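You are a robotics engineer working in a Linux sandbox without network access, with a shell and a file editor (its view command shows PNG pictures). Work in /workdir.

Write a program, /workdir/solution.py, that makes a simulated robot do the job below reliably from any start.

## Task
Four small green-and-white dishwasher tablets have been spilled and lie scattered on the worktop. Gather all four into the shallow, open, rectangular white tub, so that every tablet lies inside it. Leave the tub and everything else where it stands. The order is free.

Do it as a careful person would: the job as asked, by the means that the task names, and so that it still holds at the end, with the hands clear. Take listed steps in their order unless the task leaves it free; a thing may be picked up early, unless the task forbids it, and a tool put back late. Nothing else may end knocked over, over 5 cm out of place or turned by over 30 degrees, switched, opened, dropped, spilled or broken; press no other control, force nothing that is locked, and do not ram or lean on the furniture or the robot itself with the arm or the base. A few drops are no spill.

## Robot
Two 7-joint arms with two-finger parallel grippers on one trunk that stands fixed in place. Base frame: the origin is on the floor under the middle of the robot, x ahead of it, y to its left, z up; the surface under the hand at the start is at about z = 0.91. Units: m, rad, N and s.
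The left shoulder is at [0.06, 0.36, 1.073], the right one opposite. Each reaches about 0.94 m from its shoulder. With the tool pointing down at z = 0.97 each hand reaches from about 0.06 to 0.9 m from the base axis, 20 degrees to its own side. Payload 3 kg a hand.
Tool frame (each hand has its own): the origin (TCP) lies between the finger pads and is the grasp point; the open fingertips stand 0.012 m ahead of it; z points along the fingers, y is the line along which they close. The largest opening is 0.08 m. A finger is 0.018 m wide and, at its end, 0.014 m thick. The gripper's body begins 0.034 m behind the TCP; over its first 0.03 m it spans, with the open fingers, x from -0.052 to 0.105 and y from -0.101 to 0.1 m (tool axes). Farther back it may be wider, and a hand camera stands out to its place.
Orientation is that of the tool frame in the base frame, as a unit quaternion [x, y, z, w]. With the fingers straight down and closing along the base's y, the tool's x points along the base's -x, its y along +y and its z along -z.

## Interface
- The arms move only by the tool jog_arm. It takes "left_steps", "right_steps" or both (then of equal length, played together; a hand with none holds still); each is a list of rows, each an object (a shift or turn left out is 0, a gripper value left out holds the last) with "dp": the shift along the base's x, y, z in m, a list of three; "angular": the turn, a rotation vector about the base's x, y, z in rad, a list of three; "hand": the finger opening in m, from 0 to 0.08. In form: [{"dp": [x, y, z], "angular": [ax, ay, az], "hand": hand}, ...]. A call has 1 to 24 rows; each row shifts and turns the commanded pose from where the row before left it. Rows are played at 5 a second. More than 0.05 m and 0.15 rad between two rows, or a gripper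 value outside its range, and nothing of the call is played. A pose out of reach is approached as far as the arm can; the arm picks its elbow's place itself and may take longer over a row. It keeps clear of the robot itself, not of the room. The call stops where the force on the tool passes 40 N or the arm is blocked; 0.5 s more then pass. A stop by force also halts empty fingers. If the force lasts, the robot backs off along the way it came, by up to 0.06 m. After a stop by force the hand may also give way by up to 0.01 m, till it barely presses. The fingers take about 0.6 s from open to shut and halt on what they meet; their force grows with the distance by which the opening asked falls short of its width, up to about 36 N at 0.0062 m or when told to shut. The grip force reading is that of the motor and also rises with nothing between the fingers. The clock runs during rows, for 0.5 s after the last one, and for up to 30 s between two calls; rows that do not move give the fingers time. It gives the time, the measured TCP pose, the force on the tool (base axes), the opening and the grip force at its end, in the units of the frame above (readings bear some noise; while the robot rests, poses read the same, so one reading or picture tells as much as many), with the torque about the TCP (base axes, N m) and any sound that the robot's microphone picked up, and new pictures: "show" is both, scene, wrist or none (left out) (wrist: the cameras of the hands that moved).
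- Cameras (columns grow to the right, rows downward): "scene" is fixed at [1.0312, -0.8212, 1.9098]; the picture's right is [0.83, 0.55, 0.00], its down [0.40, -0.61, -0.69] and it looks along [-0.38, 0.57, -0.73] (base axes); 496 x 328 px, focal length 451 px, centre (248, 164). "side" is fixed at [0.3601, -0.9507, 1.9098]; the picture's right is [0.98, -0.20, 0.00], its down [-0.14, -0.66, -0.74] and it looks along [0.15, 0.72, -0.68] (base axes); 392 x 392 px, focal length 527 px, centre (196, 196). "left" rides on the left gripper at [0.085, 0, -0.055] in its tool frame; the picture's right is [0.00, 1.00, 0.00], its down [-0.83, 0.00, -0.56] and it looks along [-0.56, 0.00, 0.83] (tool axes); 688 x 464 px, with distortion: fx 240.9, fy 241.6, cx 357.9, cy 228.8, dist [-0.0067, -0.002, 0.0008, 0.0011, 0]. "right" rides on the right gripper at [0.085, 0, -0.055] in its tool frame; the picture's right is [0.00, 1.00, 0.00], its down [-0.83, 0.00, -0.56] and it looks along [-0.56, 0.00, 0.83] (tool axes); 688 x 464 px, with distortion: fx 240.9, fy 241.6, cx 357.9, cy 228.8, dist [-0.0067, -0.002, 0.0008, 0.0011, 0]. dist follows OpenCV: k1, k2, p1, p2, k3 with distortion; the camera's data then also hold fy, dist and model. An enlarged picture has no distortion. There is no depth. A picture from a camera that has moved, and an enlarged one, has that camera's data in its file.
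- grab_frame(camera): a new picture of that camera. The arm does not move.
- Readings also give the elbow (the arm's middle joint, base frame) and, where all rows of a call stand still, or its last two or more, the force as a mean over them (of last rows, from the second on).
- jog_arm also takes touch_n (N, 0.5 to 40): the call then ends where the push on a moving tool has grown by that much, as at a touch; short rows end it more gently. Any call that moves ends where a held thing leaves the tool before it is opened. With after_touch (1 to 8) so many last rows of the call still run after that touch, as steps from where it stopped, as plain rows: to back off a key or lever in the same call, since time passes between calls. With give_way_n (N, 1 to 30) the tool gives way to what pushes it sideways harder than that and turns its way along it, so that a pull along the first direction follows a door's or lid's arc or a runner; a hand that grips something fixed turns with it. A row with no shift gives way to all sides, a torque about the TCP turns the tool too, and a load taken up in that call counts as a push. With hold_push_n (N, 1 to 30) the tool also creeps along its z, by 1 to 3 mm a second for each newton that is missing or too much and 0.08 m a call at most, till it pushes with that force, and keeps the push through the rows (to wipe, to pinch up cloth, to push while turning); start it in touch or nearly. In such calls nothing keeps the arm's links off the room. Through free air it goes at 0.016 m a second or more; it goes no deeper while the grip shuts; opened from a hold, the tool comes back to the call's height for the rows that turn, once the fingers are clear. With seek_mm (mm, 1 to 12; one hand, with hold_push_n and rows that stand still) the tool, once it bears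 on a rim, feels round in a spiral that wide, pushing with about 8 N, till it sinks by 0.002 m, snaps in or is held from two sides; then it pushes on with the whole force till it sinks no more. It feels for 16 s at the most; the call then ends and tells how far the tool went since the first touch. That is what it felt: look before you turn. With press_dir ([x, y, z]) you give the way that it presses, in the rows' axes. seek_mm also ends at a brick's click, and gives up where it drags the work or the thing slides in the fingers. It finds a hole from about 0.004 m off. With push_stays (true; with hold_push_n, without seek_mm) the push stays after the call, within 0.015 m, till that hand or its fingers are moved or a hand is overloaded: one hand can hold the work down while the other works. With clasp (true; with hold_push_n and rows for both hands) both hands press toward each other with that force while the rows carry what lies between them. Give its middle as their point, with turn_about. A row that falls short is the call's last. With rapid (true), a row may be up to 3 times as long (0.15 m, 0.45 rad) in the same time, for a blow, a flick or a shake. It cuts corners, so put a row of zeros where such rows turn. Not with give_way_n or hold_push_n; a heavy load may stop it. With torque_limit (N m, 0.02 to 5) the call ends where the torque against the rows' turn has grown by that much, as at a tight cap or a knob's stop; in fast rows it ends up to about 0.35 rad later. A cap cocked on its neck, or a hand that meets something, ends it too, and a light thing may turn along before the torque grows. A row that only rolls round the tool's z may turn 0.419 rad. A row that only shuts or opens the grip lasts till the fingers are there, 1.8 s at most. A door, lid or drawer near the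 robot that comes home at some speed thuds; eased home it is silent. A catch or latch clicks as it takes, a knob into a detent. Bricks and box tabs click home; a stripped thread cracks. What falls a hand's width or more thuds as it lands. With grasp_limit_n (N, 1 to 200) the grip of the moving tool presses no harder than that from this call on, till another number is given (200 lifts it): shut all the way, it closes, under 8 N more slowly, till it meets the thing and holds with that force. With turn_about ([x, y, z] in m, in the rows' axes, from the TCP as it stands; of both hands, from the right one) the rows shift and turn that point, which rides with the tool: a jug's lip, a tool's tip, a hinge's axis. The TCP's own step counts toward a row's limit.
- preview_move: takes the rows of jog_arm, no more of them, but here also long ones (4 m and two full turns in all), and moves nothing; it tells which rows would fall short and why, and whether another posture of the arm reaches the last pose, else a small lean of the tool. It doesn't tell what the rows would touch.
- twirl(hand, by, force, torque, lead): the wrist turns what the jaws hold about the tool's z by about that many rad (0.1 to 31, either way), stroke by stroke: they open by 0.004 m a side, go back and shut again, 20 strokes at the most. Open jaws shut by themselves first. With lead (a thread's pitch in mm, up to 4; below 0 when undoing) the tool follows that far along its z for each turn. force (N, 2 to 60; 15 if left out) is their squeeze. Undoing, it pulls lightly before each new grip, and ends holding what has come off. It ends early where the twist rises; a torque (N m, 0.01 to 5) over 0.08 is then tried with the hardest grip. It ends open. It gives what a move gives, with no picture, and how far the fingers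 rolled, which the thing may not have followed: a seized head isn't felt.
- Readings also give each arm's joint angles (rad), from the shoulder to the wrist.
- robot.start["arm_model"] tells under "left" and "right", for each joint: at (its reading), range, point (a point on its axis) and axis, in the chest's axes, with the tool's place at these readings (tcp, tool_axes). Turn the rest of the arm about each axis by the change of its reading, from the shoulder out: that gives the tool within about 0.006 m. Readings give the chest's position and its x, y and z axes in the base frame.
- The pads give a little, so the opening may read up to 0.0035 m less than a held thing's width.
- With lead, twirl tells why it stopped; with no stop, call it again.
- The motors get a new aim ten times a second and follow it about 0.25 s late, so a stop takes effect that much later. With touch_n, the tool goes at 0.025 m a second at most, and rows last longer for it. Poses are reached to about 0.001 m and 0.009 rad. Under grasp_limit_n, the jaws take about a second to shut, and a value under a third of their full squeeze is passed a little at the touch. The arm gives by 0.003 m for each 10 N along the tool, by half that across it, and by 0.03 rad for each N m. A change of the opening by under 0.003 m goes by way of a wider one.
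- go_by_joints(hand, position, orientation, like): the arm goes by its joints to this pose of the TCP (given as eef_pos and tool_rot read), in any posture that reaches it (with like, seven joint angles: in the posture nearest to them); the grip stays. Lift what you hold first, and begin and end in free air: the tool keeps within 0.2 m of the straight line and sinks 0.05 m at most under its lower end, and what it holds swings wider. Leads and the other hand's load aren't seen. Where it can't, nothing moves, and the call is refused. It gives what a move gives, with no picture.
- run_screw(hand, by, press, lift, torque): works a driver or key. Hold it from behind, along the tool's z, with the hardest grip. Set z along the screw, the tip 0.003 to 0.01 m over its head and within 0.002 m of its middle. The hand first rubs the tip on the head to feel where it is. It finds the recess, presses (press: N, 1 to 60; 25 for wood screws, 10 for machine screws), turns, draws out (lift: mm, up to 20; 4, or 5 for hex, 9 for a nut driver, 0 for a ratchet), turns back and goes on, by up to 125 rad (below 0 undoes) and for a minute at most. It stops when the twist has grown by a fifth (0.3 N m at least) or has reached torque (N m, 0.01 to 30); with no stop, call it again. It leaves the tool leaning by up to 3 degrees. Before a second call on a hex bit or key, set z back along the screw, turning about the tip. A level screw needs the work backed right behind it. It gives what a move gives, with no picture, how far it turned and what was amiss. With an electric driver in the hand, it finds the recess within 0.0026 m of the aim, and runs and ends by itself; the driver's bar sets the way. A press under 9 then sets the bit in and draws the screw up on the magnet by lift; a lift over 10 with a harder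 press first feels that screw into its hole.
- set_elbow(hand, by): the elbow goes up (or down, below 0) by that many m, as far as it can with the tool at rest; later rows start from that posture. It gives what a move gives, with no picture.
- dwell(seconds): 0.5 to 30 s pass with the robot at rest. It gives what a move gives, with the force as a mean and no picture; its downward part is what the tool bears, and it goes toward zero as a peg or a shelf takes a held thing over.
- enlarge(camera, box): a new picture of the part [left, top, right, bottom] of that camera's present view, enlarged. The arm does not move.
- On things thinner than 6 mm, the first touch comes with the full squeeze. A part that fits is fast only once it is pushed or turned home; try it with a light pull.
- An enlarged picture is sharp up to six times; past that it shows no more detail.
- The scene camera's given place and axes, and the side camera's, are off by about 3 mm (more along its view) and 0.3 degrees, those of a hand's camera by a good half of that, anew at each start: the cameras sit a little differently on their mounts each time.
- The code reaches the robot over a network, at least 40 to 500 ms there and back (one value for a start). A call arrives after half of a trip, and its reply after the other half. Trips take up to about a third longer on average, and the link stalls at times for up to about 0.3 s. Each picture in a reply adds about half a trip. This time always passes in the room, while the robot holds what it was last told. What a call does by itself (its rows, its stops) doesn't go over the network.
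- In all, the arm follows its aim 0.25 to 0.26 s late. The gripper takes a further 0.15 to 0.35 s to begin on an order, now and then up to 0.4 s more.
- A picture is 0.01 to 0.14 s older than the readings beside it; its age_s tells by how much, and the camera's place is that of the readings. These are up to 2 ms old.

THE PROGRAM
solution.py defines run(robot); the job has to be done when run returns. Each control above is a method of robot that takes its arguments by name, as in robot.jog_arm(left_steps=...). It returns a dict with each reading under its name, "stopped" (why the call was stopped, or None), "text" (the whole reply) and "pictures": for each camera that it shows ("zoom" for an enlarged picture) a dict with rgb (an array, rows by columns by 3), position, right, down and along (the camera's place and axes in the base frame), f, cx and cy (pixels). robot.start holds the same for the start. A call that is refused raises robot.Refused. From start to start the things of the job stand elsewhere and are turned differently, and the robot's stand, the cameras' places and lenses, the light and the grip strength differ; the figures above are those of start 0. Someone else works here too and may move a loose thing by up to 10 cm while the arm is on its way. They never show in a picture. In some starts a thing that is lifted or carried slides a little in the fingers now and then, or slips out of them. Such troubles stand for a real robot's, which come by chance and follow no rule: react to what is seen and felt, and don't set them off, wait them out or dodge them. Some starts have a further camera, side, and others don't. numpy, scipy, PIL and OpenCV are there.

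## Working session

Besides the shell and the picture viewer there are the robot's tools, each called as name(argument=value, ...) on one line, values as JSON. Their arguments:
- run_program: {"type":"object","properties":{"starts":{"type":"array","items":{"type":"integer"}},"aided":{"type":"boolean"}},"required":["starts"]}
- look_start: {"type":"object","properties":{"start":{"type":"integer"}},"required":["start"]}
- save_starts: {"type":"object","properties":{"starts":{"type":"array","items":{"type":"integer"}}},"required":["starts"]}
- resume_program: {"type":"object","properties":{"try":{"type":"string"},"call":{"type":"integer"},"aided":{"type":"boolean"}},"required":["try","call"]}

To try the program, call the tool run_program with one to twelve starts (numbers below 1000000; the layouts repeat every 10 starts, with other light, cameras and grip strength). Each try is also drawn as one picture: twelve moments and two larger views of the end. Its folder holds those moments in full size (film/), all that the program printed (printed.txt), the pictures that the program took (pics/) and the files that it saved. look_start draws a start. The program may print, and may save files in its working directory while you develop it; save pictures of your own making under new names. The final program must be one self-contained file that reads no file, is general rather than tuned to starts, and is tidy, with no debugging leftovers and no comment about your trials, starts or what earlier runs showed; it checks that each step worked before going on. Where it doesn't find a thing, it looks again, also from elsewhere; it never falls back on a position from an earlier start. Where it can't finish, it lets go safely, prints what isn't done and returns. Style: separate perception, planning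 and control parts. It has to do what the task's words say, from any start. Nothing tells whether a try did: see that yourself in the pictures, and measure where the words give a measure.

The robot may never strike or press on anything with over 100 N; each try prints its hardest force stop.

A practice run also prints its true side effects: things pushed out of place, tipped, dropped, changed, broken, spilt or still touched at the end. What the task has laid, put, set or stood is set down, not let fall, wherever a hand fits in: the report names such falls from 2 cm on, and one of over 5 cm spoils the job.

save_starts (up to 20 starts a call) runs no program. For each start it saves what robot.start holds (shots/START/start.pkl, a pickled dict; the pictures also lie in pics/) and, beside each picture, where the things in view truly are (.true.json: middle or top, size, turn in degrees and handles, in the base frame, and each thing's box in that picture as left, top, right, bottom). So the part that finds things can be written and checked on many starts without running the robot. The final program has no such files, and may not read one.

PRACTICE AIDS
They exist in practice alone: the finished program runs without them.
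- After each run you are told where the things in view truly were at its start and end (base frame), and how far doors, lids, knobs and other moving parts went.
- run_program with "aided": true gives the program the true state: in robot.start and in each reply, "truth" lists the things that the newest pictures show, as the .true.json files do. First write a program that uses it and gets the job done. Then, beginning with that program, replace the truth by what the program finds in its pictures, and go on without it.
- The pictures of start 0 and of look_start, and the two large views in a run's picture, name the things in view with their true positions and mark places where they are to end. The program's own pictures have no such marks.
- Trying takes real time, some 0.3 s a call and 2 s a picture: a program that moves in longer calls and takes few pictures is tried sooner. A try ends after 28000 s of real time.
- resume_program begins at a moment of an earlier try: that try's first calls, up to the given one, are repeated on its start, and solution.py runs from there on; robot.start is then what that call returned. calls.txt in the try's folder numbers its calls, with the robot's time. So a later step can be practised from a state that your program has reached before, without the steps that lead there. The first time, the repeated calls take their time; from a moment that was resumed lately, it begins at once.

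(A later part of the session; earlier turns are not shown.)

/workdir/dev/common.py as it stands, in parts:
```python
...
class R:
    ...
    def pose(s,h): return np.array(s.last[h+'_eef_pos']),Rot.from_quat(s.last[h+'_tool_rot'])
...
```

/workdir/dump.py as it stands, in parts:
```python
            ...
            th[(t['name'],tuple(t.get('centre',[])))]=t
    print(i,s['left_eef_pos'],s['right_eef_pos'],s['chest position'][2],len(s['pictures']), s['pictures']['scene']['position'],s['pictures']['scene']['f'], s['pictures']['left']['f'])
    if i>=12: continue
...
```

```bash
cd /workdir; cut -c1-100 runs/004_start15/log.txt | head -9; cat > /tmp/c.py <<'E'
import pickle,numpy as np,cv2
log=pickle.load(open(f'runs/004_start17/close.pkl','rb'))
P=[l['pictures']['right']['rgb'] for n,l in log if l['pictures']]
ims=[P[k][...,::-1] for k in (0,1,8)]
def ch(im):
    L=np.log(cv2.GaussianBlur(im.astype(np.float32),(0,0),1.0)+4)
    return L[...,1]-0.65*L[...,0]-0.35*L[...,2]
ref=np.median(ch(P[6])[:200])
v=lambda a,s: cv2.applyColorMap(np.clip(128+a*127/s,0,255).astype(np.uint8),cv2.COLORMAP_JET)
im=np.vstack([np.hstack(ims),np.hstack([P[k][...,::-1] for k in (9,10,11)]),np.hstack([v(ch(P[k])-ref,0.06) for k in (9,10,11)])])
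cv2.imwrite('/tmp/c.png',cv2.resize(im,None,fx=0.75,fy=0.75,interpolation=cv2.INTER_AREA))
E
python3 /tmp/c.py
```

```text
hover 27.5 [0.7787, -0.1754, 1.0006] [0.0, -0.4, -0.2] 0.0501 0.2 None []
down 31.4 [0.7777, -0.1753, 0.9235] [0.3, 0.0, 0.7] 0.0501 0.2 None []
shut 33.8 [0.7777, -0.1751, 0.9236] [0.3, -0.4, 0.6] 0.0258 17.5 None []
lift 35.1 [0.7795, -0.1757, 0.978] [0.4, -0.2, -0.6] 0.0258 16.6 None []
over 37.3 [0.6639, -0.0449, 0.9793] [0.8, -0.7, -0.5] 0.0258 17.0 None []
in 39.7 [0.6662, -0.0466, 0.9368] [-0.5, -0.7, 0.4] 0.0258 17.1 None []
set 41.9 [0.667, -0.047, 0.9275] [-1.0, -0.2, 1.0] 0.0258 17.4 stopped in row 8 (right hand): the fo
open 43.3 [0.6669, -0.047, 0.9275] [-0.1, -0.6, 0.0] 0.0357 0.1 None []
up 45.4 [0.6666, -0.0461, 1.0591] [0.9, 0.1, 0.8] 0.0357 0.0 None []
```

View /tmp/c.png

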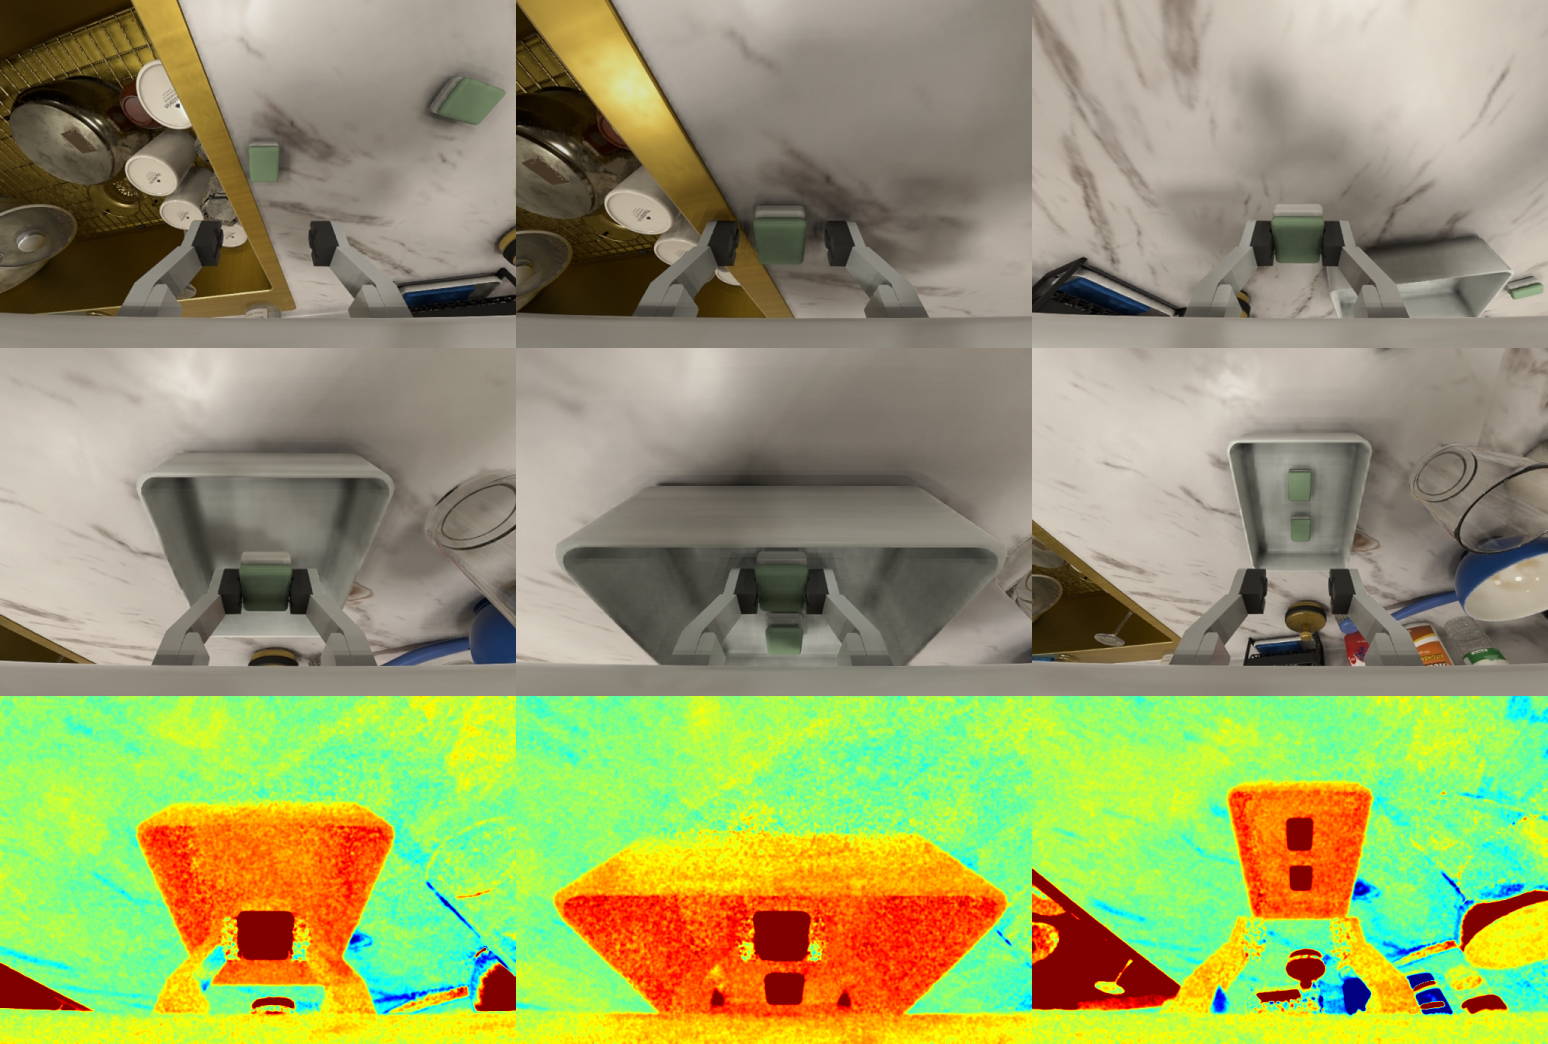

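```bash
cd /workdir; cat > dev/a_geometry.py <<'E'
"""Gather four dishwasher tablets from the worktop into the white tub.

Both hand cameras survey the worktop for the tub, the tablets and whatever stands in the way.
The tablets are then picked up and set down in the tub one by one, with a fresh look before
every grip and every release. Units are m, rad and N, in the base frame.
"""
from dataclasses import dataclass, replace
from itertools import product

import cv2
import numpy as np
from scipy import ndimage
from scipy.spatial.transform import Rotation

TABLET_COUNT = 4
TABLET_SIZE = (0.036, 0.026, 0.015)
TUB_SIZE = (0.17, 0.13, 0.04)
TUB_WALL = 0.004
NOMINAL_WORKTOP = 0.91
WORK_LOW, WORK_HIGH = np.array([0.22, -0.6]), np.array([1.0, 0.6])
SIDES = {"left": 1.0, "right": -1.0}


# =============================================================================================
# Geometry
# =============================================================================================

def turned(yaw):
    """The 2-D rotation matrix."""
    return np.array([[np.cos(yaw), -np.sin(yaw)], [np.sin(yaw), np.cos(yaw)]])


def wrapped(angle, period=2 * np.pi):
    return (angle + period / 2) % period - period / 2


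def apart(a, b):
    """The level distance between two blocks or poses."""
    return float(np.hypot(a.x - b.x, a.y - b.y))


@dataclass(frozen=True)
class Block:
    """An upright box whose underside lies at the height `foot`."""
    x: float
    y: float
    yaw: float
    foot: float
    size: tuple

    @property
    def xy(self):
        return np.array([self.x, self.y])

    @property
    def top(self):
        return self.foot + self.size[2]

    def to_base(self, local):
        return np.asarray(local) @ turned(self.yaw).T + self.xy

    def to_local(self, xy):
        return (np.asarray(xy) - self.xy) @ turned(self.yaw)

    def covers(self, xy):
        return np.all(np.abs(self.to_local(xy)) <= np.array(self.size[:2]) / 2, axis=-1)

    def grown(self, margin):
        length, width, height = self.size
        return replace(self, size=(length + 2 * margin, width + 2 * margin, height))

    def part(self, offset, size):
        """A block of the given size whose foot is offset from this one's, in its own axes."""
        x, y = self.to_base(offset[:2])
        return Block(x, y, self.yaw, self.foot + offset[2], size)

    def corners(self):
        """The four lower corners, then the four upper ones."""
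        ring = self.to_base(np.array([(1, 1), (-1, 1), (-1, -1), (1, -1)]) * self.size[:2] / 2)
        return np.column_stack([np.vstack([ring, ring]), np.repeat([self.foot, self.top], 4)])

    def rim_points(self, step=0.005):
        """Points along the four upper edges."""
        ring = self.corners()[4:]
        return np.vstack([np.linspace(a, b, int(np.linalg.norm(b - a) / step) + 1, endpoint=False)
                          for a, b in zip(ring, np.roll(ring, -1, axis=0))])


@dataclass(frozen=True)
class Pose:
    """A tool pose: fingers down, turned by `yaw`, with their tips leaning ahead by `lean`."""
    x: float
    y: float
    z: float
    yaw: float = 0.0
    lean: float = 0.0

    @property
    def xyz(self):
        return np.array([self.x, self.y, self.z])

    @property
    def vector(self):
        return np.array([self.x, self.y, self.z, self.yaw, self.lean])

    @property
    def rotation(self):
        return Rotation.from_euler("ZY", [self.yaw, np.pi - self.lean])

    def at_height(self, z):
        return replace(self, z=z)

    def toward(self, other, share):
        return Pose(*(self.vector + share * (other.vector - self.vector)))


# Boxes are (low corner, high corner) in the tool frame.
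FINGERTIP = 0.012
PALM_BOX = ((-0.022, -0.103, -0.064), (0.022, 0.103, -0.034))
BODY_BOXES = (
    PALM_BOX,
    ((-0.032, -0.105, -0.125), (0.032, 0.105, -0.064)),  # back of the hand
    ((-0.054, -0.017, -0.088), (-0.022, 0.017, -0.047)),  # housing opposite the camera
    ((0.073, -0.015, -0.090), (0.110, 0.015, -0.051)),  # camera
    ((0.022, -0.008, -0.100), (0.073, 0.008, -0.068)),  # camera stalk
    ((-0.055, -0.095, -0.300), (0.055, 0.095, -0.110)),  # wrist
)


def finger_boxes(opening):
    boxes = []
    for thickness, back, front in ((0.014, -0.012, FINGERTIP), (0.021, -0.023, -0.012),
                                   (0.027, -0.036, -0.023)):
        inner, outer = opening / 2, opening / 2 + thickness
        boxes += [((-0.01, inner, back), (0.01, outer, front)),
                  ((-0.01, -outer, back), (0.01, -inner, front))]
    return boxes


def box_corners(box, pose):
    """The corners, in the base frame, of a box that rides with the tool."""
    return pose.rotation.apply(list(product(*zip(*box)))) + pose.xyz


E
cat > dev/b_perception.py <<'E'
# =============================================================================================
# Perception
# =============================================================================================

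STEEPEST_VIEW = np.radians(68)  # rays further from the vertical than this are not used


class Grid:
    """A level raster: rows run along the base's x, columns along its y."""

    def __init__(self, low, high, cell):
        self.low, self.cell = np.asarray(low), cell
        self.shape = tuple(int(n) + 1 for n in np.round((np.asarray(high) - low) / cell))

    def to_base(self, index):
        return self.low + self.cell * np.asarray(index)

    def shadow(self, block, eye, z):
        """The cells of the plane at height z that line up with the block, seen from eye."""
        rays = block.corners() - eye
        on_plane = eye[:2] + rays[:, :2] * (z - eye[2]) / rays[:, 2:]
        return hull_mask(((on_plane - self.low) / self.cell)[:, ::-1], self.shape)


def hull_mask(pixels, shape):
    mask = np.zeros(shape, np.uint8)
    hull = cv2.convexHull(np.round(np.clip(pixels, -1e4, 1e4) * 16).astype(np.int32))
    return cv2.fillConvexPoly(mask, hull, 1, shift=4).view(bool)


def blurred(image, sigma):
    return cv2.GaussianBlur(image, (0, 0), sigma)


class View:
    """One picture without its distortion, with the pixels that can be trusted (`seen`)."""

    def __init__(self, picture, hand_parts=(), worktop_tint=None):
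        lens = np.array([[picture["f"], 0, picture["cx"]],
                         [0, picture.get("fy", picture["f"]), picture["cy"]], [0, 0, 1]])
        axes = np.array([picture["right"], picture["down"], picture["along"]])
        self.eye = np.array(picture["position"], float)
        self.matrix = lens @ np.column_stack([axes, -axes @ self.eye])
        distortion = np.array(picture.get("dist", np.zeros(5)), float)
        rgb = cv2.undistort(np.asarray(picture["rgb"], np.float32), lens, distortion)
        self.shape = rgb.shape[:2]

        rows, columns = np.indices(self.shape)
        self.rays = np.dstack([columns, rows, np.ones(self.shape)]) @ np.linalg.inv(lens @ axes).T
        self.seen = cv2.undistort(np.ones(self.shape, np.float32), lens, distortion) > 0.99
        self.seen &= -self.rays[..., 2] > np.cos(STEEPEST_VIEW) * np.linalg.norm(self.rays, axis=2)
        for corners in hand_parts:
            self.seen &= ~self.outline(corners)
        self.seen = ndimage.binary_erosion(self.seen, iterations=6)

        self.brightness = np.log(rgb.mean(axis=2) + 20)
        red, green, blue = cv2.split(np.log(blurred(rgb, 0.8) + 4))
        tint = np.dstack([green - red, green - blue])
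        self.worktop_tint = self._commonest(tint) if worktop_tint is None else worktop_tint
        self._classify(tint - self.worktop_tint, rgb.max(axis=2))

    def _commonest(self, tint):
        """The prevailing tint in the middle of the work area, which is that of the worktop."""
        ground = self.to_plane(self.seen, NOMINAL_WORKTOP)
        middle = np.all(np.abs(ground - (WORK_LOW + WORK_HIGH) / 2) < 0.22, axis=1)
        samples = tint[self.seen][middle] if middle.any() else tint.reshape(-1, 2)
        for _ in range(3):
            distance = np.linalg.norm(samples - np.median(samples, axis=0), axis=1)
            samples = samples[distance <= np.quantile(distance, 0.7)]
        return np.median(samples, axis=0)

    def _classify(self, tint, level):
        """Rate each pixel from -1 to 1: as tablet green, and as the cool white of tub or tablet."""
        over_red, over_blue = cv2.split(tint)
        self.green = np.clip((np.minimum(over_red, over_blue) - 0.11) / 0.06, -1, 1)
        self.green[(level < 25) | (over_blue > 2.5 * over_red + 0.05)] = -1
        self.white = np.clip((0.7 * over_red + 0.3 * over_blue - 0.015) / 0.01, -1, 1)
        self.white[(level < 25) | (np.abs(tint).max(axis=2) > 0.16)] = -1
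        self.white[level > 251] = 0

    def project(self, points):
        image = np.atleast_2d(points) @ self.matrix[:, :3].T + self.matrix[:, 3]
        return image[:, :2] / np.maximum(image[:, 2:], 0.003)

    def outline(self, corners):
        return hull_mask(self.project(corners), self.shape)

    def to_plane(self, mask, z):
        rays = self.rays[mask]
        return self.eye[:2] + rays[:, :2] * (z - self.eye[2]) / rays[:, 2:]

    def from_above(self, layer, grid, z):
        """A layer of the picture as it falls on the level plane at height z."""
        cells = [[0, grid.cell, grid.low[0]], [grid.cell, 0, grid.low[1]], [0, 0, z], [0, 0, 1]]
        return cv2.warpPerspective(np.asarray(layer, np.float32), self.matrix @ cells,
                                   grid.shape[::-1], flags=cv2.WARP_INVERSE_MAP | cv2.INTER_LINEAR)

    def seen_near(self, xy, tub):
        """The trusted pixels, less those where a wall of the tub stands before the place xy."""
        seen, corners = self.seen, tub.corners()
        for a, b in ((0, 1), (1, 2), (2, 3), (3, 0)):
            normal = turned(np.pi / 2) @ (corners[b] - corners[a])[:2]
            if normal @ (self.eye[:2] - corners[a, :2]) * (normal @ (xy - corners[a, :2])) < 0:
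                seen = seen & ~self.outline(corners[[a, b, a + 4, b + 4]])
        return seen

    def shows(self, block, tub):
        """Whether the whole top of the block would be in plain sight."""
        pixels = np.round(self.project(block.corners()[4:])[:, ::-1]).astype(int)
        in_frame = np.all((pixels >= 0) & (pixels < self.shape))
        return bool(in_frame and self.seen_near(block.xy, tub)[tuple(pixels.T)].all())


def climb(block, score, step, finest):
    """Shift and turn a block, in ever smaller steps, till its score is highest."""
    best, radius = score(block), max(block.size[:2]) / 2
    while step >= finest:
        start = best
        for dx, dy, turn in step * np.vstack([np.eye(3), -np.eye(3)]):
            x, y = block.to_base((dx, dy))
            trial = replace(block, x=x, y=y, yaw=block.yaw + turn / radius)
            value = score(trial)
            if value > best:
                block, best = trial, value
        if best == start:
            step /= 2
    return best, block


def guess_tub(views, layers, worktop):
    """Where a rectangle of the tub's size best matches the tub-coloured area."""
    grid = Grid(WORK_LOW, WORK_HIGH, 0.005)
    rim = worktop + TUB_SIZE[2]
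    plan = sum(view.from_above(layer, grid, rim) for view, layer in zip(views, layers))
    plan /= np.maximum(sum(view.from_above(view.seen, grid, rim) for view in views), 1)
    offsets = grid.cell * np.moveaxis(np.mgrid[-28:29, -28:29], 0, -1)
    matches = []
    for yaw in np.radians(np.arange(0, 180, 7.5)):
        shape = Block(0, 0, yaw, worktop, TUB_SIZE)
        pattern = 2.0 * shape.covers(offsets) - shape.grown(0.025).covers(offsets)
        match = cv2.filter2D(plan, -1, pattern, borderType=cv2.BORDER_CONSTANT)
        x, y = grid.to_base(np.unravel_index(match.argmax(), grid.shape))
        matches.append((match.max(), replace(shape, x=x, y=y)))
    return max(matches, key=lambda match: match[0])[1]


def find_tub(views, worktop):
    """The tub, fitted to its outline in the nearest views; None unless it shows clearly."""
    layers = [np.maximum(view.white, view.green) * view.seen for view in views]
    tub = guess_tub(views, layers, worktop)
    grid = Grid(tub.xy - 0.2, tub.xy + 0.2, 0.001)
    nearest = np.argsort([np.linalg.norm(view.eye[:2] - tub.xy) for view in views])[:6]
    plans = [(views[i].eye, views[i].from_above(layers[i], grid, tub.top)) for i in nearest]

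    def score(block):
        return sum(plan[grid.shadow(block, eye, block.top)].sum() for eye, plan in plans)

    tub = climb(tub, score, 0.008, 0.0005)[1]
    inside, around = [], []
    for eye, plan in plans:
        shadow = grid.shadow(tub, eye, tub.top)
        inside.append(plan[shadow])
        around.append(plan[grid.shadow(tub.grown(0.015), eye, tub.top) & ~shadow])
    inside, around = np.concatenate(inside), np.concatenate(around)
    clear = (np.mean(inside != 0) > 0.4 and inside.sum() > 0.75 * np.abs(inside).sum()
             and around.sum() < -0.6 * np.abs(around).sum())
    return tub if clear else None


def tablet_halves(tablet, flipped):
    """The green and the white layer of a tablet, which are stacked along its thinnest side."""
    axis = int(np.argmin(tablet.size))
    size = tuple(side / 2 if i == axis else side for i, side in enumerate(tablet.size))
    shifts = (size[axis], 0.0) if axis == 2 else (size[axis] / 2, -size[axis] / 2)
    halves = [tablet.part(shift * np.eye(3)[axis], size) for shift in shifts]
    return halves[::-1] if flipped else halves


def fit_tablet(view, green, xy, tub):
    """The tablet that explains the green pixels around xy, however it lies; None if none does."""
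    foot = tub.foot + TUB_WALL * tub.covers(xy)
    z = foot + TABLET_SIZE[2]
    grid = Grid(xy - 0.06, xy + 0.06, 0.0006)
    seen = view.seen_near(xy, tub)
    is_green = view.from_above(green * seen, grid, z)
    white = np.where(view.outline(tub.corners()), 0, 0.3 * view.white)
    is_white = view.from_above(np.where(green > 0, -1, white) * seen, grid, z)

    def faces(tablet, flipped):
        halves = tablet_halves(tablet, flipped)
        masks = [grid.shadow(half, view.eye, z) for half in halves]
        far = int(np.argmax([np.linalg.norm(h.corners().mean(axis=0) - view.eye) for h in halves]))
        masks[far] &= ~masks[1 - far]
        return masks

    def fit(size, flipped, yaws):
        def score(tablet):
            green_face, white_face = faces(tablet, flipped)
            return is_green[green_face].sum() + is_white[white_face].sum()

        rough = [climb(Block(*xy, yaw, foot, size), score, 0.008, 0.002) for yaw in yaws]
        value, tablet = climb(max(rough, key=lambda f: f[0])[1], score, 0.002, 0.0002)
        face = is_green[faces(tablet, flipped)[0]]
        return value, face.sum() / (np.abs(face).sum() + 20), tablet

    length, width, height = TABLET_SIZE
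    yaws = np.radians(np.arange(0, 360, 45))
    fits = [fit(TABLET_SIZE, False, yaws[:4])]
    if fits[0][1] < 0.8:
        fits += [fit(TABLET_SIZE, True, yaws[:4]), fit((length, height, width), False, yaws),
                 fit((width, height, length), False, yaws)]
    _, agreement, tablet = max(fits, key=lambda f: f[0])
    return tablet if agreement > 0.5 else None


def green_patches(view, green, tub):
    """The green patches that could belong to tablets, as (drawback, pixel mask)."""
    labels, count = ndimage.label((green > 0) & view.seen)
    edge = ndimage.binary_dilation(~view.seen)
    z = tub.foot + TABLET_SIZE[2]
    patches = []
    for label in np.flatnonzero(np.bincount(labels.ravel(), minlength=count + 1)[1:] >= 20) + 1:
        mask = labels == label
        points = view.to_plane(mask, z)
        xy = points.mean(axis=0)
        area = cv2.contourArea(cv2.convexHull(points.astype(np.float32)))
        if 0.05 < area / np.prod(TABLET_SIZE[:2]) < 8 and np.all((xy > WORK_LOW) & (xy < WORK_HIGH)):
            patches.append((np.linalg.norm(view.eye - (*xy, z)) + edge[mask].any(), mask))
    return patches


def confirmed(tablet, views, tub):
    """Whether at least half of the views that have the place in sight show green there."""
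    votes = [(view.green[view.outline(tablet.corners())] > 0).any()
             for view in views if view.shows(tablet, tub)]
    return 2 * sum(votes) >= len(votes)


def find_tablets(views, tub):
    """All tablets in these views, each measured in the view that shows it best."""
    unexplained = [view.green.copy() for view in views]
    patches = [(drawback, mask, view, green) for view, green in zip(views, unexplained)
               for drawback, mask in green_patches(view, green, tub)]
    tablets = []
    for _, mask, view, green in sorted(patches, key=lambda patch: patch[0]):
        for _ in range(TABLET_COUNT):
            rest = mask & (green > 0)
            if rest.sum() < max(20, 0.2 * mask.sum()):
                break
            points = view.to_plane(rest, tub.foot + TABLET_SIZE[2])
            seed = points[np.linalg.norm(points - points.mean(axis=0), axis=1).argmin()]
            tablet = fit_tablet(view, green, seed, tub)
            if (tablet is None or any(apart(tablet, other) < 0.018 for other in tablets)
                    or not confirmed(tablet, views, tub)):
                break
            tablets.append(tablet)
            for other_view, other_green in zip(views, unexplained):
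                other_green[other_view.outline(tablet.grown(0.004).corners())] = -1
    return tablets


class Stereo:
    """Tells for level planes where the fine detail of many views of one camera lines up."""

    def __init__(self, view_sets):
        self.grid = Grid(WORK_LOW, WORK_HIGH, 0.002)
        self.sets = [[(view, *self._detail(view)) for view in views] for views in view_sets]

    @staticmethod
    def _detail(view):
        detail = blurred(view.brightness, 0.9) - blurred(view.brightness, 2.5)
        detail /= np.sqrt(blurred(detail ** 2, 3) + 0.006 ** 2)
        upright = -view.rays[..., 2] > 0.5 * np.linalg.norm(view.rays, axis=2)
        weight = (view.seen & upright).astype(np.float32)
        return detail * weight, weight

    def agreement(self, z):
        """The mean correlation between pairs of views, for each cell of the plane at height z."""
        shared = possible = 0
        for views in self.sets:
            total = power = count = 0
            for view, detail, weight in views:
                plan = view.from_above(detail, self.grid, z)
                total, power = total + plan, power + plan ** 2
                count = count + view.from_above(weight, self.grid, z)
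            shared = shared + total ** 2 - power
            possible = possible + np.maximum(count - 1, 0) * (power + 0.1 * count)
        return blurred(shared, 2) / (blurred(possible, 2) + 15)


E
cat > dev/tl.py <<'E'
import pickle,numpy as np,cv2,time,sys,glob
exec(open('/workdir/dev/a_geometry.py').read()+open('/workdir/dev/b_perception.py').read())
def pose_of(rep,h):
    M=Rotation.from_quat(rep[h+'_tool_rot']).as_matrix()
    yaw=np.arctan2(-M[0,1],M[1,1]); lean=np.arctan2(-M[2,0],-M[2,2])
    return Pose(*rep[h+'_eef_pos'],yaw,lean)
def mkview(rep,h,tint=None,held=False):
    p=pose_of(rep,h); boxes=[PALM_BOX]+finger_boxes(rep[h+'_opening'])
    if held: boxes.append(((-0.021,-0.015,-0.003),(0.021,0.015,0.016)))
    return View(rep['pictures'][h],[box_corners(b,p) for b in boxes],tint)
def err(b,T,name,off=0):
    if b is None: return None
    t=min([t for t in T if t['name']==name],key=lambda t:np.hypot(t['centre'][0]-b.x,t['centre'][1]-b.y))
    return '(%.1f %.1f %.0f%s)'%((b.x-t['centre'][0])*1e3,(b.y-t['centre'][1])*1e3,np.degrees(wrapped(b.yaw-np.radians(t['yaw']+off),np.pi)),'' if b.size in (TABLET_SIZE,TUB_SIZE) else ' '+str(b.size))
E
cat > /tmp/p.py <<'E'
exec(open('/workdir/dev/tl.py').read())
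for i in [11,13,15,17,19]:
    st,out=pickle.load(open(f'runs/004_start{i}/survey.pkl','rb'))
    t0=time.time(); V={h:[mkview(o,h) for o in out] for h in SIDES}; A=V['left']+V['right']; t1=time.time()
    tub=find_tub(A,0.91); t2=time.time(); tabs=find_tablets(A,tub); t3=time.time()
    T=out[0]['truth']
    print(i,'tub',err(tub,T,'tablet tub',90),[err(t,T,'dishwasher tablet') for t in tabs],'%.1f %.1f %.1f'%(t1-t0,t2-t1,t3-t2))
    tint=np.median([v.worktop_tint for v in V['right']],0); print('  tint',tint,np.std([v.worktop_tint for v in V['right']],0))
    for n,l in pickle.load(open(f'runs/004_start{i}/close.pkl','rb'))[9:]:
        if not l['pictures']: continue
        t0=time.time();v=mkview(l,'right',tint,n in('lift','over','set'))
        print('   ',n,err(find_tub([v],0.91),T,'tablet tub',90),[err(t,l['truth']+T,'dishwasher tablet') for t in find_tablets([v],tub)],'%.1f'%(time.time()-t0))
E
python3 /tmp/p.py
```

```text
11 tub (1.0 -3.0 -0) ['(2.3 -1.7 -5)', '(1.2 -3.1 1)', '(1.1 -1.7 2)', '(1.3 -0.2 -2)'] 3.1 0.2 1.9
  tint [-0.04546249  0.03479457] [0.00091406 0.00120437]
    hover None ['(2.2 -1.5 0)'] 0.6
    down None ['(4.9 -7.3 89)'] 0.6
    lift None [] 0.2
    over (0.3 3.9 -0) [] 0.2
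    set None ['(9.4 -14.0 87)'] 0.2
    up (1.5 0.5 -0) ['(2.0 -1.7 3)', '(2.3 -5.1 86 (0.026, 0.015, 0.036))'] 1.1
13 tub (0.0 2.1 0) ['(1.4 4.4 -1)', '(-0.1 -1.8 1)', '(0.1 -1.4 -7)', '(0.3 6.5 -5 (0.036, 0.015, 0.026))'] 3.0 0.2 2.4
  tint [-0.0507282   0.02219605] [0.00090878 0.00125563]
    hover None ['(1.5 4.2 -0)', '(-3.8 5.2 -4)'] 1.3
    down None ['(-3.5 9.9 -88)'] 0.6
    lift None [] 0.2
    over (-4.5 6.5 -1) [] 0.2
    set None ['(-7.4 -15.7 52)'] 0.2
    up (-2.7 2.2 -0) ['(-1.9 -1.0 2)', '(-1.4 -3.6 -85 (0.026, 0.015, 0.036))', '(-0.6 7.7 88)'] 1.2
15 tub (1.7 0.5 1) ['(0.8 1.8 2)', '(-0.0 2.5 -1)', '(0.8 3.4 1)', '(-1.2 0.9 3 (0.036, 0.015, 0.026))'] 3.0 0.2 1.7
  tint [-0.08780527  0.07095623] [0.00086773 0.00117375]
    hover None ['(0.6 1.7 -2)', '(0.0 1.1 -0)'] 1.8
    down None [] 0.7
    lift None ['(3.1 5.2 88)', '(6.5 -6.0 -89)'] 0.6
    over None ['(6.8 -6.2 -89)'] 0.7
    set None ['(10.4 -7.4 83)'] 0.2
    up (0.9 4.2 1) ['(0.8 -0.5 0)', '(1.6 -3.8 -90 (0.026, 0.015, 0.036))', '(1.9 1.7 1)'] 1.8
17 tub (1.4 0.3 -0) ['(-0.1 0.4 -0)', '(0.6 0.7 1)', '(1.5 -2.4 1)', '(-2.0 0.5 81 (0.026, 0.015, 0.036))'] 2.9 0.2 1.6
  tint [-0.05125403  0.066787  ] [0.00116018 0.00173939]
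    hover None ['(2.6 -1.4 2)'] 0.6
    down None ['(7.5 -6.1 90)'] 0.6
    lift None [] 0.2
    over (6.5 -2.6 0) [] 0.2
    set None ['(3.7 -1.6 4)'] 0.3
    up (1.7 -2.8 -1) ['(-0.8 -1.8 -1)', '(-3.2 -0.6 -88 (0.026, 0.015, 0.036))'] 1.1
19 tub (1.9 -3.7 -0) ['(0.4 -4.5 0)', '(0.9 -4.9 -1)', '(3.2 0.3 0)', '(-7.5 -4.4 -87 (0.026, 0.015, 0.036))'] 3.0 0.2 5.7
  tint [ 0.02517164 -0.01115537] [0.00066267 0.00137862]
    hover (5.9 5.0 -5) ['(1.8 -2.2 -0)'] 0.7
    down None ['(5.5 -9.8 90)'] 0.7
    lift None [] 0.6
    over (0.4 4.0 0) [] 0.2
    set None ['(6.5 -10.9 -10)'] 0.3
    up (2.5 1.9 1) ['(2.2 -2.8 3)', '(2.5 -6.7 90 (0.026, 0.015, 0.036))', '(4.5 -4.0 -5)'] 1.7
```

```bash
cd /workdir; cat > /tmp/s.py <<'E'
exec(open('/workdir/dev/tl.py').read())
ims=[]
for i in [11,17,19]:
    st,out=pickle.load(open(f'runs/004_start{i}/survey.pkl','rb'))
    V={h:[mkview(o,h) for o in out] for h in SIDES}
    t=time.process_time(); s=Stereo(V.values()); zs=np.arange(0.898,1.13,0.004); S=np.array([s.agreement(z) for z in zs]); print(time.process_time()-t)
    np.save(f'/tmp/S{i}.npy',S.astype(np.float16))
    row=[]
    for thr in (0.22,0.35):
        H=np.where(S>thr,zs[:,None,None],0).max(0)
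        im=cv2.applyColorMap(np.clip((H-0.89)/0.2*255,0,255).astype(np.uint8),cv2.COLORMAP_TURBO); im[H==0]=0
        row.append(im[60:])
    ims.append(np.vstack(row))
cv2.imwrite('/tmp/s.png',np.hstack(ims))
E
python3 /tmp/s.py
```

```text
11.297758394999999
10.888064284000002
10.766561533999997
```

View /tmp/s.png

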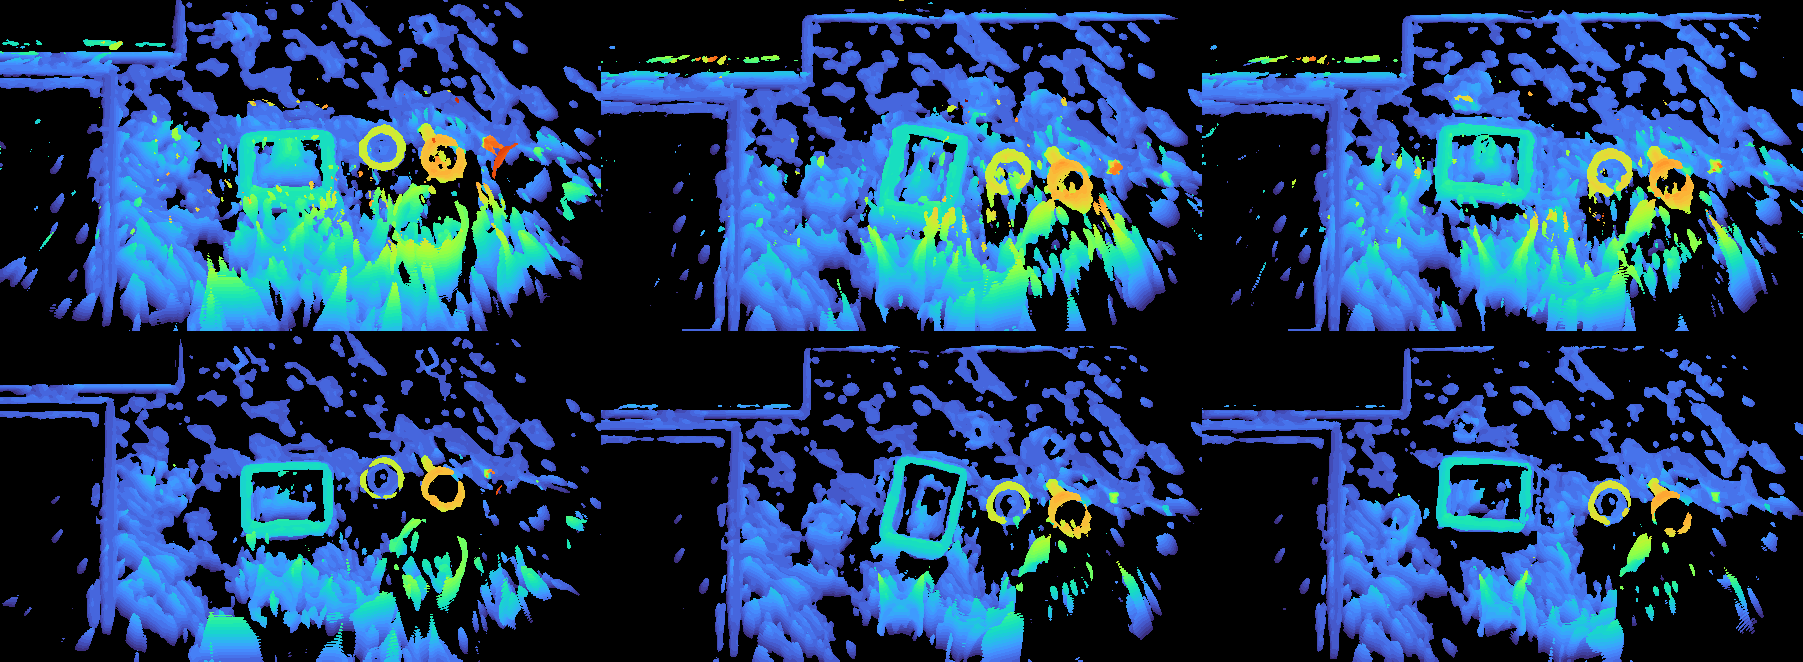

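```bash
cd /workdir; cat > /tmp/o.py <<'E'
exec(open('/workdir/dev/tl.py').read())
rows=[]
for i in [17,19]:
    log=[(n,l) for n,l in pickle.load(open(f'runs/004_start{i}/close.pkl','rb'))[9:] if n in('hover','down','up','over')]
    row=[]
    for n,l in log:
        c=l['pictures']['right']; v=mkview(l,'right',np.array({17:[-0.051,0.067],19:[0.025,-0.011]}[i]),n=='over')
        K=np.array([[c['f'],0,c['cx']],[0,c['fy'],c['cy']],[0,0,1]]); im=cv2.undistort(c['rgb'],K,np.array(c['dist'],float))
        im[~v.seen]=im[~v.seen]*[1,0.6,0.6]
        p=pose_of(l,'right'); nm='tablet tub' if n=='over' else 'dishwasher tablet'
        t=min([t for t in l['truth'] if t['name']==nm],key=lambda t:np.hypot(t['centre'][0]-p.x,t['centre'][1]-p.y))
        b=Block(*t['centre'][:2],np.radians(t['yaw']),t['foot_top_z'][0],tuple(t['size']))
        u=v.project(b.corners()); r=int(np.ptp(u,axis=0).max()*0.75); c0=u.mean(0)-r; s=400/(2*r)
        im=cv2.warpAffine(im,np.array([[s,0,-s*c0[0]],[0,s,-s*c0[1]]]),(400,400),flags=cv2.INTER_CUBIC)
        u=((u-c0)*s).round().astype(np.int32)
        cv2.polylines(im,[u[:4]],True,(0,0,255));cv2.polylines(im,[u[4:]],True,(255,255,0)); row.append(im)
    rows.append(np.hstack(row))
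cv2.imwrite('/tmp/o.png',np.vstack(rows)[...,::-1])
E
python3 /tmp/o.py
```

```text
(no output)
```

View /tmp/o.png

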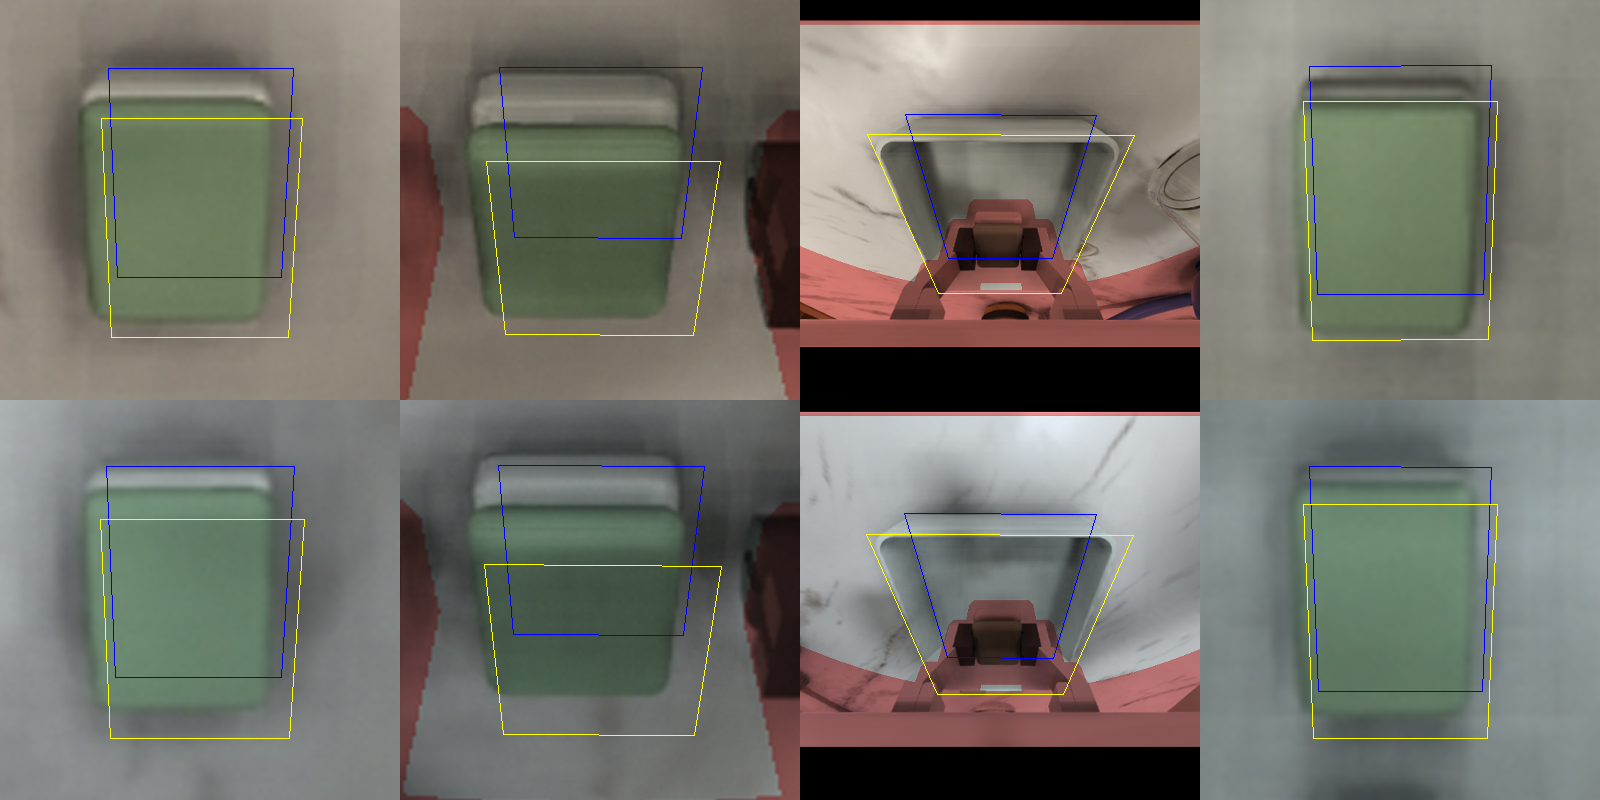

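```bash
cd /workdir; python3 - <<'E'
import re
p='dev/b_perception.py'; s=open(p).read()
def rep(a,b):
    global s
    assert s.count(a)==1,a
    s=s.replace(a,b)
rep("np.radians(68)  # rays further from the vertical than this are not used\n","np.radians(72)  # rays further from the vertical than this are not used\nTABLET_BEVEL = 0.001\n")
rep('''    def shadow(self, block, eye, z):
        """The cells of the plane at height z that line up with the block, seen from eye."""
        rays = block.corners() - eye
''','''    def shadow(self, corners, eye, z):
        """The cells of the plane at height z that line up with a convex solid, seen from eye."""
        rays = corners - eye
''')
rep('''def guess_tub(''','''def tub_hull(tub):
    """Points that span the tub's outside, with its rounded corners and lower edge."""
    def ring(inset, z):
        half = np.array(tub.size[:2]) / 2 - inset
        points = [(half - cut) * signs for cut in 0.007 * np.eye(2)
                  for signs in product((1, -1), repeat=2)]
        return np.column_stack([tub.to_base(points), np.full(len(points), z)])

    return np.vstack([ring(0.001, tub.top), ring(0.003, tub.foot)])


def guess_tub(''')
rep('''    plans = [(views[i].eye, views[i].from_above(layers[i], grid, tub.top)) for i in nearest]
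''','''    plans = [(views[i].eye, blurred(views[i].from_above(layers[i], grid, tub.top), 2))
             for i in nearest]
''')
rep('''        return sum(plan[grid.shadow(block, eye, block.top)].sum() for eye, plan in plans)''','''        hull = tub_hull(block)
        return sum(plan[grid.shadow(hull, eye, block.top)].sum() for eye, plan in plans)''')
rep("grid.shadow(tub, eye, tub.top)","grid.shadow(tub_hull(tub), eye, tub.top)")
rep("grid.shadow(tub.grown(0.015), eye, tub.top)","grid.shadow(tub_hull(tub.grown(0.02)), eye, tub.top)")
rep("np.mean(inside != 0) > 0.4 and inside.sum() > 0.75","inside.mean() > 0.3 and inside.sum() > 0.85")
rep("masks = [grid.shadow(half, view.eye, z) for half in halves]","masks = [grid.shadow(half.grown(-TABLET_BEVEL).corners(), view.eye, z) for half in halves]")
rep("is_green = view.from_above(green * seen, grid, z)","is_green = blurred(view.from_above(green * seen, grid, z), 1.5)")
rep("0.3 * view.white","0.15 * view.white")
rep("is_white = view.from_above(np.where(green > 0, -1, white) * seen, grid, z)","is_white = view.from_above(np.where(green > -1, 0, white) * seen, grid, z)")
rep("fits[0][1] < 0.8","fits[0][1] < 0.75")
open(p,'w').write(s)
E
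python3 /tmp/p.py | grep -v "tint\|lift None \[\]"
```

```text
11 tub (0.9 -2.5 -1) ['(1.1 -1.1 0)', '(0.9 -2.7 0)', '(1.4 -1.1 2)', '(1.2 0.1 0)'] 3.0 0.2 0.7
    hover None ['(1.4 -2.2 0)', '(8.5 -3.9 -83)'] 0.4
    down None ['(0.9 -1.8 1)'] 0.7
    lift None ['(7.4 -4.0 -89)'] 0.3
    over (1.6 -2.5 -0) [] 0.2
    set None ['(1.3 6.2 0)'] 0.3
    up (2.0 -3.0 -0) ['(2.3 -1.7 1)', '(2.2 -2.2 -1)'] 0.9
13 tub (0.0 2.1 0) ['(1.2 4.1 -0)', '(-0.3 -1.9 -2)', '(0.5 5.0 -1)', '(0.1 -1.2 2)'] 3.3 0.2 1.0
    hover (25.4 -3.5 -89) ['(-0.3 3.5 1)', '(-3.3 4.3 1)'] 0.4
    down None ['(-3.0 8.9 -87)'] 0.7
    lift None ['(-5.2 -2.8 87)'] 0.3
    over (-1.2 -0.2 -0) [] 0.2
    set None ['(-2.0 0.5 -0)'] 0.3
    up (-1.3 -1.0 0) ['(-2.1 -0.6 2)', '(-1.6 -1.0 -1)', '(-1.1 6.5 85)'] 0.4
15 tub (-0.2 0.5 0) ['(1.0 1.3 1)', '(0.5 2.5 -0)', '(-0.3 4.0 -0)', '(-1.6 0.4 6 (0.036, 0.015, 0.026))'] 3.2 0.2 1.1
    hover (-5.5 1.6 -5) ['(-0.0 -0.8 -2)', '(-0.0 0.1 -3)', '(-1.1 -7.8 -2)'] 1.8
    down None ['(6.2 -3.0 88)'] 0.9
    lift None ['(5.6 -2.1 -4)', '(-10.9 -8.4 83)'] 1.0
    over None ['(5.9 -0.7 -9)', '(3.6 0.4 2)'] 0.9
    set None ['(8.3 -7.4 88)', '(5.4 -2.2 -1)'] 0.4
    up (0.5 0.1 1) ['(0.8 -0.3 0)', '(1.1 -1.4 1)', '(3.5 1.0 1)', '(3.7 -0.1 -2)'] 0.9
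17 tub (0.1 -0.9 0) ['(0.5 0.5 1)', '(0.3 0.2 1)', '(-0.0 -2.5 -1)', '(-2.7 0.4 74 (0.026, 0.015, 0.036))'] 3.6 0.3 1.2
    hover (3.4 0.3 0) ['(2.7 -2.3 1)'] 0.4
    down None ['(3.2 -1.8 -2)'] 0.7
    over (0.0 -1.8 0) [] 0.3
    set None ['(2.3 -2.3 0)'] 0.3
    up (-1.3 -2.2 -1) ['(0.2 -2.1 -1)', '(-0.4 -1.8 -1)'] 0.4
19 tub (0.4 -4.1 -0) ['(0.7 -4.9 1)', '(-0.5 -4.2 -1)', '(2.6 0.7 0)', '(-4.5 -2.0 83 (0.026, 0.015, 0.036))'] 3.4 0.2 1.2
    hover (-0.9 0.6 -4) ['(1.6 -3.5 0)', '(-4.8 -14.9 -1)'] 0.4
    down None ['(-1.5 -8.3 -2)'] 0.8
    lift (18.9 -21.5 -87) [] 0.7
    over (1.5 -1.5 1) ['(0.5 -22.9 22 (0.036, 0.015, 0.026))'] 0.9
    set None ['(8.0 -11.0 88)'] 0.5
    up (2.0 -2.5 0) ['(2.3 -2.1 1)', '(1.6 -4.7 3)', '(2.8 -4.6 2)'] 1.1
```

```bash
cd /workdir; cat >> dev/tl.py <<'E'
def und(c):
    K=np.array([[c['f'],0,c['cx']],[0,c.get('fy',c['f']),c['cy']],[0,0,1]]); return cv2.undistort(c['rgb'],K,np.array(c.get('dist',[0]*5),float))
def cls(v):
    im=np.dstack([v.white,v.green,v.white])*110+130; im[~v.seen]*=0.4; return im.astype(np.uint8)
E
cat > /tmp/o.py <<'E'
exec(open('/workdir/dev/tl.py').read())
log=dict(pickle.load(open(f'runs/004_start15/close.pkl','rb'))[9:])
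row=[]
for n in ['down','over']:
    v=mkview(log[n],'right',np.array([-0.0878,0.071]),n=='over'); row+=[cv2.resize(a,(400,270),interpolation=cv2.INTER_AREA) for a in (und(log[n]['pictures']['right']),cls(v))]
row2=[]
of=fit_tablet
def fit_tablet(view,green,xy,tub):
    t=of(view,green,xy,tub)
    if t and t.size!=TABLET_SIZE:
        print(t,view.eye); u=view.project(t.corners()).mean(0); s=3.3
        for a in (und(view.pic),cls(view)): row2.append(cv2.warpAffine(a,np.array([[s,0,133-s*u[0]],[0,s,133-s*u[1]]]),(266,266)))
    return t
for i in [15,17,19]:
    st,out=pickle.load(open(f'runs/004_start{i}/survey.pkl','rb')); A=[]
    for h in SIDES:
        for o in out: v=mkview(o,h); v.pic=o['pictures'][h]; A.append(v)
    find_tablets(A,find_tub(A,0.91))
cv2.imwrite('/tmp/o.png',np.vstack([np.hstack(row)[:,:1596],np.hstack(row2)])[...,::-1])
E
python3 /tmp/o.py | sed 's/np.float64//g'
```

```text
Block(x=(0.7763690597679325), y=(-0.17457918012940582), yaw=(1.4117500457479002), foot=(0.91), size=(0.036, 0.015, 0.026)) [ 0.5699 -0.199   1.1964]
Block(x=(0.7422766753314082), y=(-0.307577954040776), yaw=(7.327773595769304), foot=(0.91), size=(0.026, 0.015, 0.036)) [ 0.573  -0.1992  1.1985]
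Block(x=(0.7915346274271792), y=(-0.25303191986177476), yaw=(1.4877464997436392), foot=(0.91), size=(0.026, 0.015, 0.036)) [ 0.571  -0.2008  1.1999]
```

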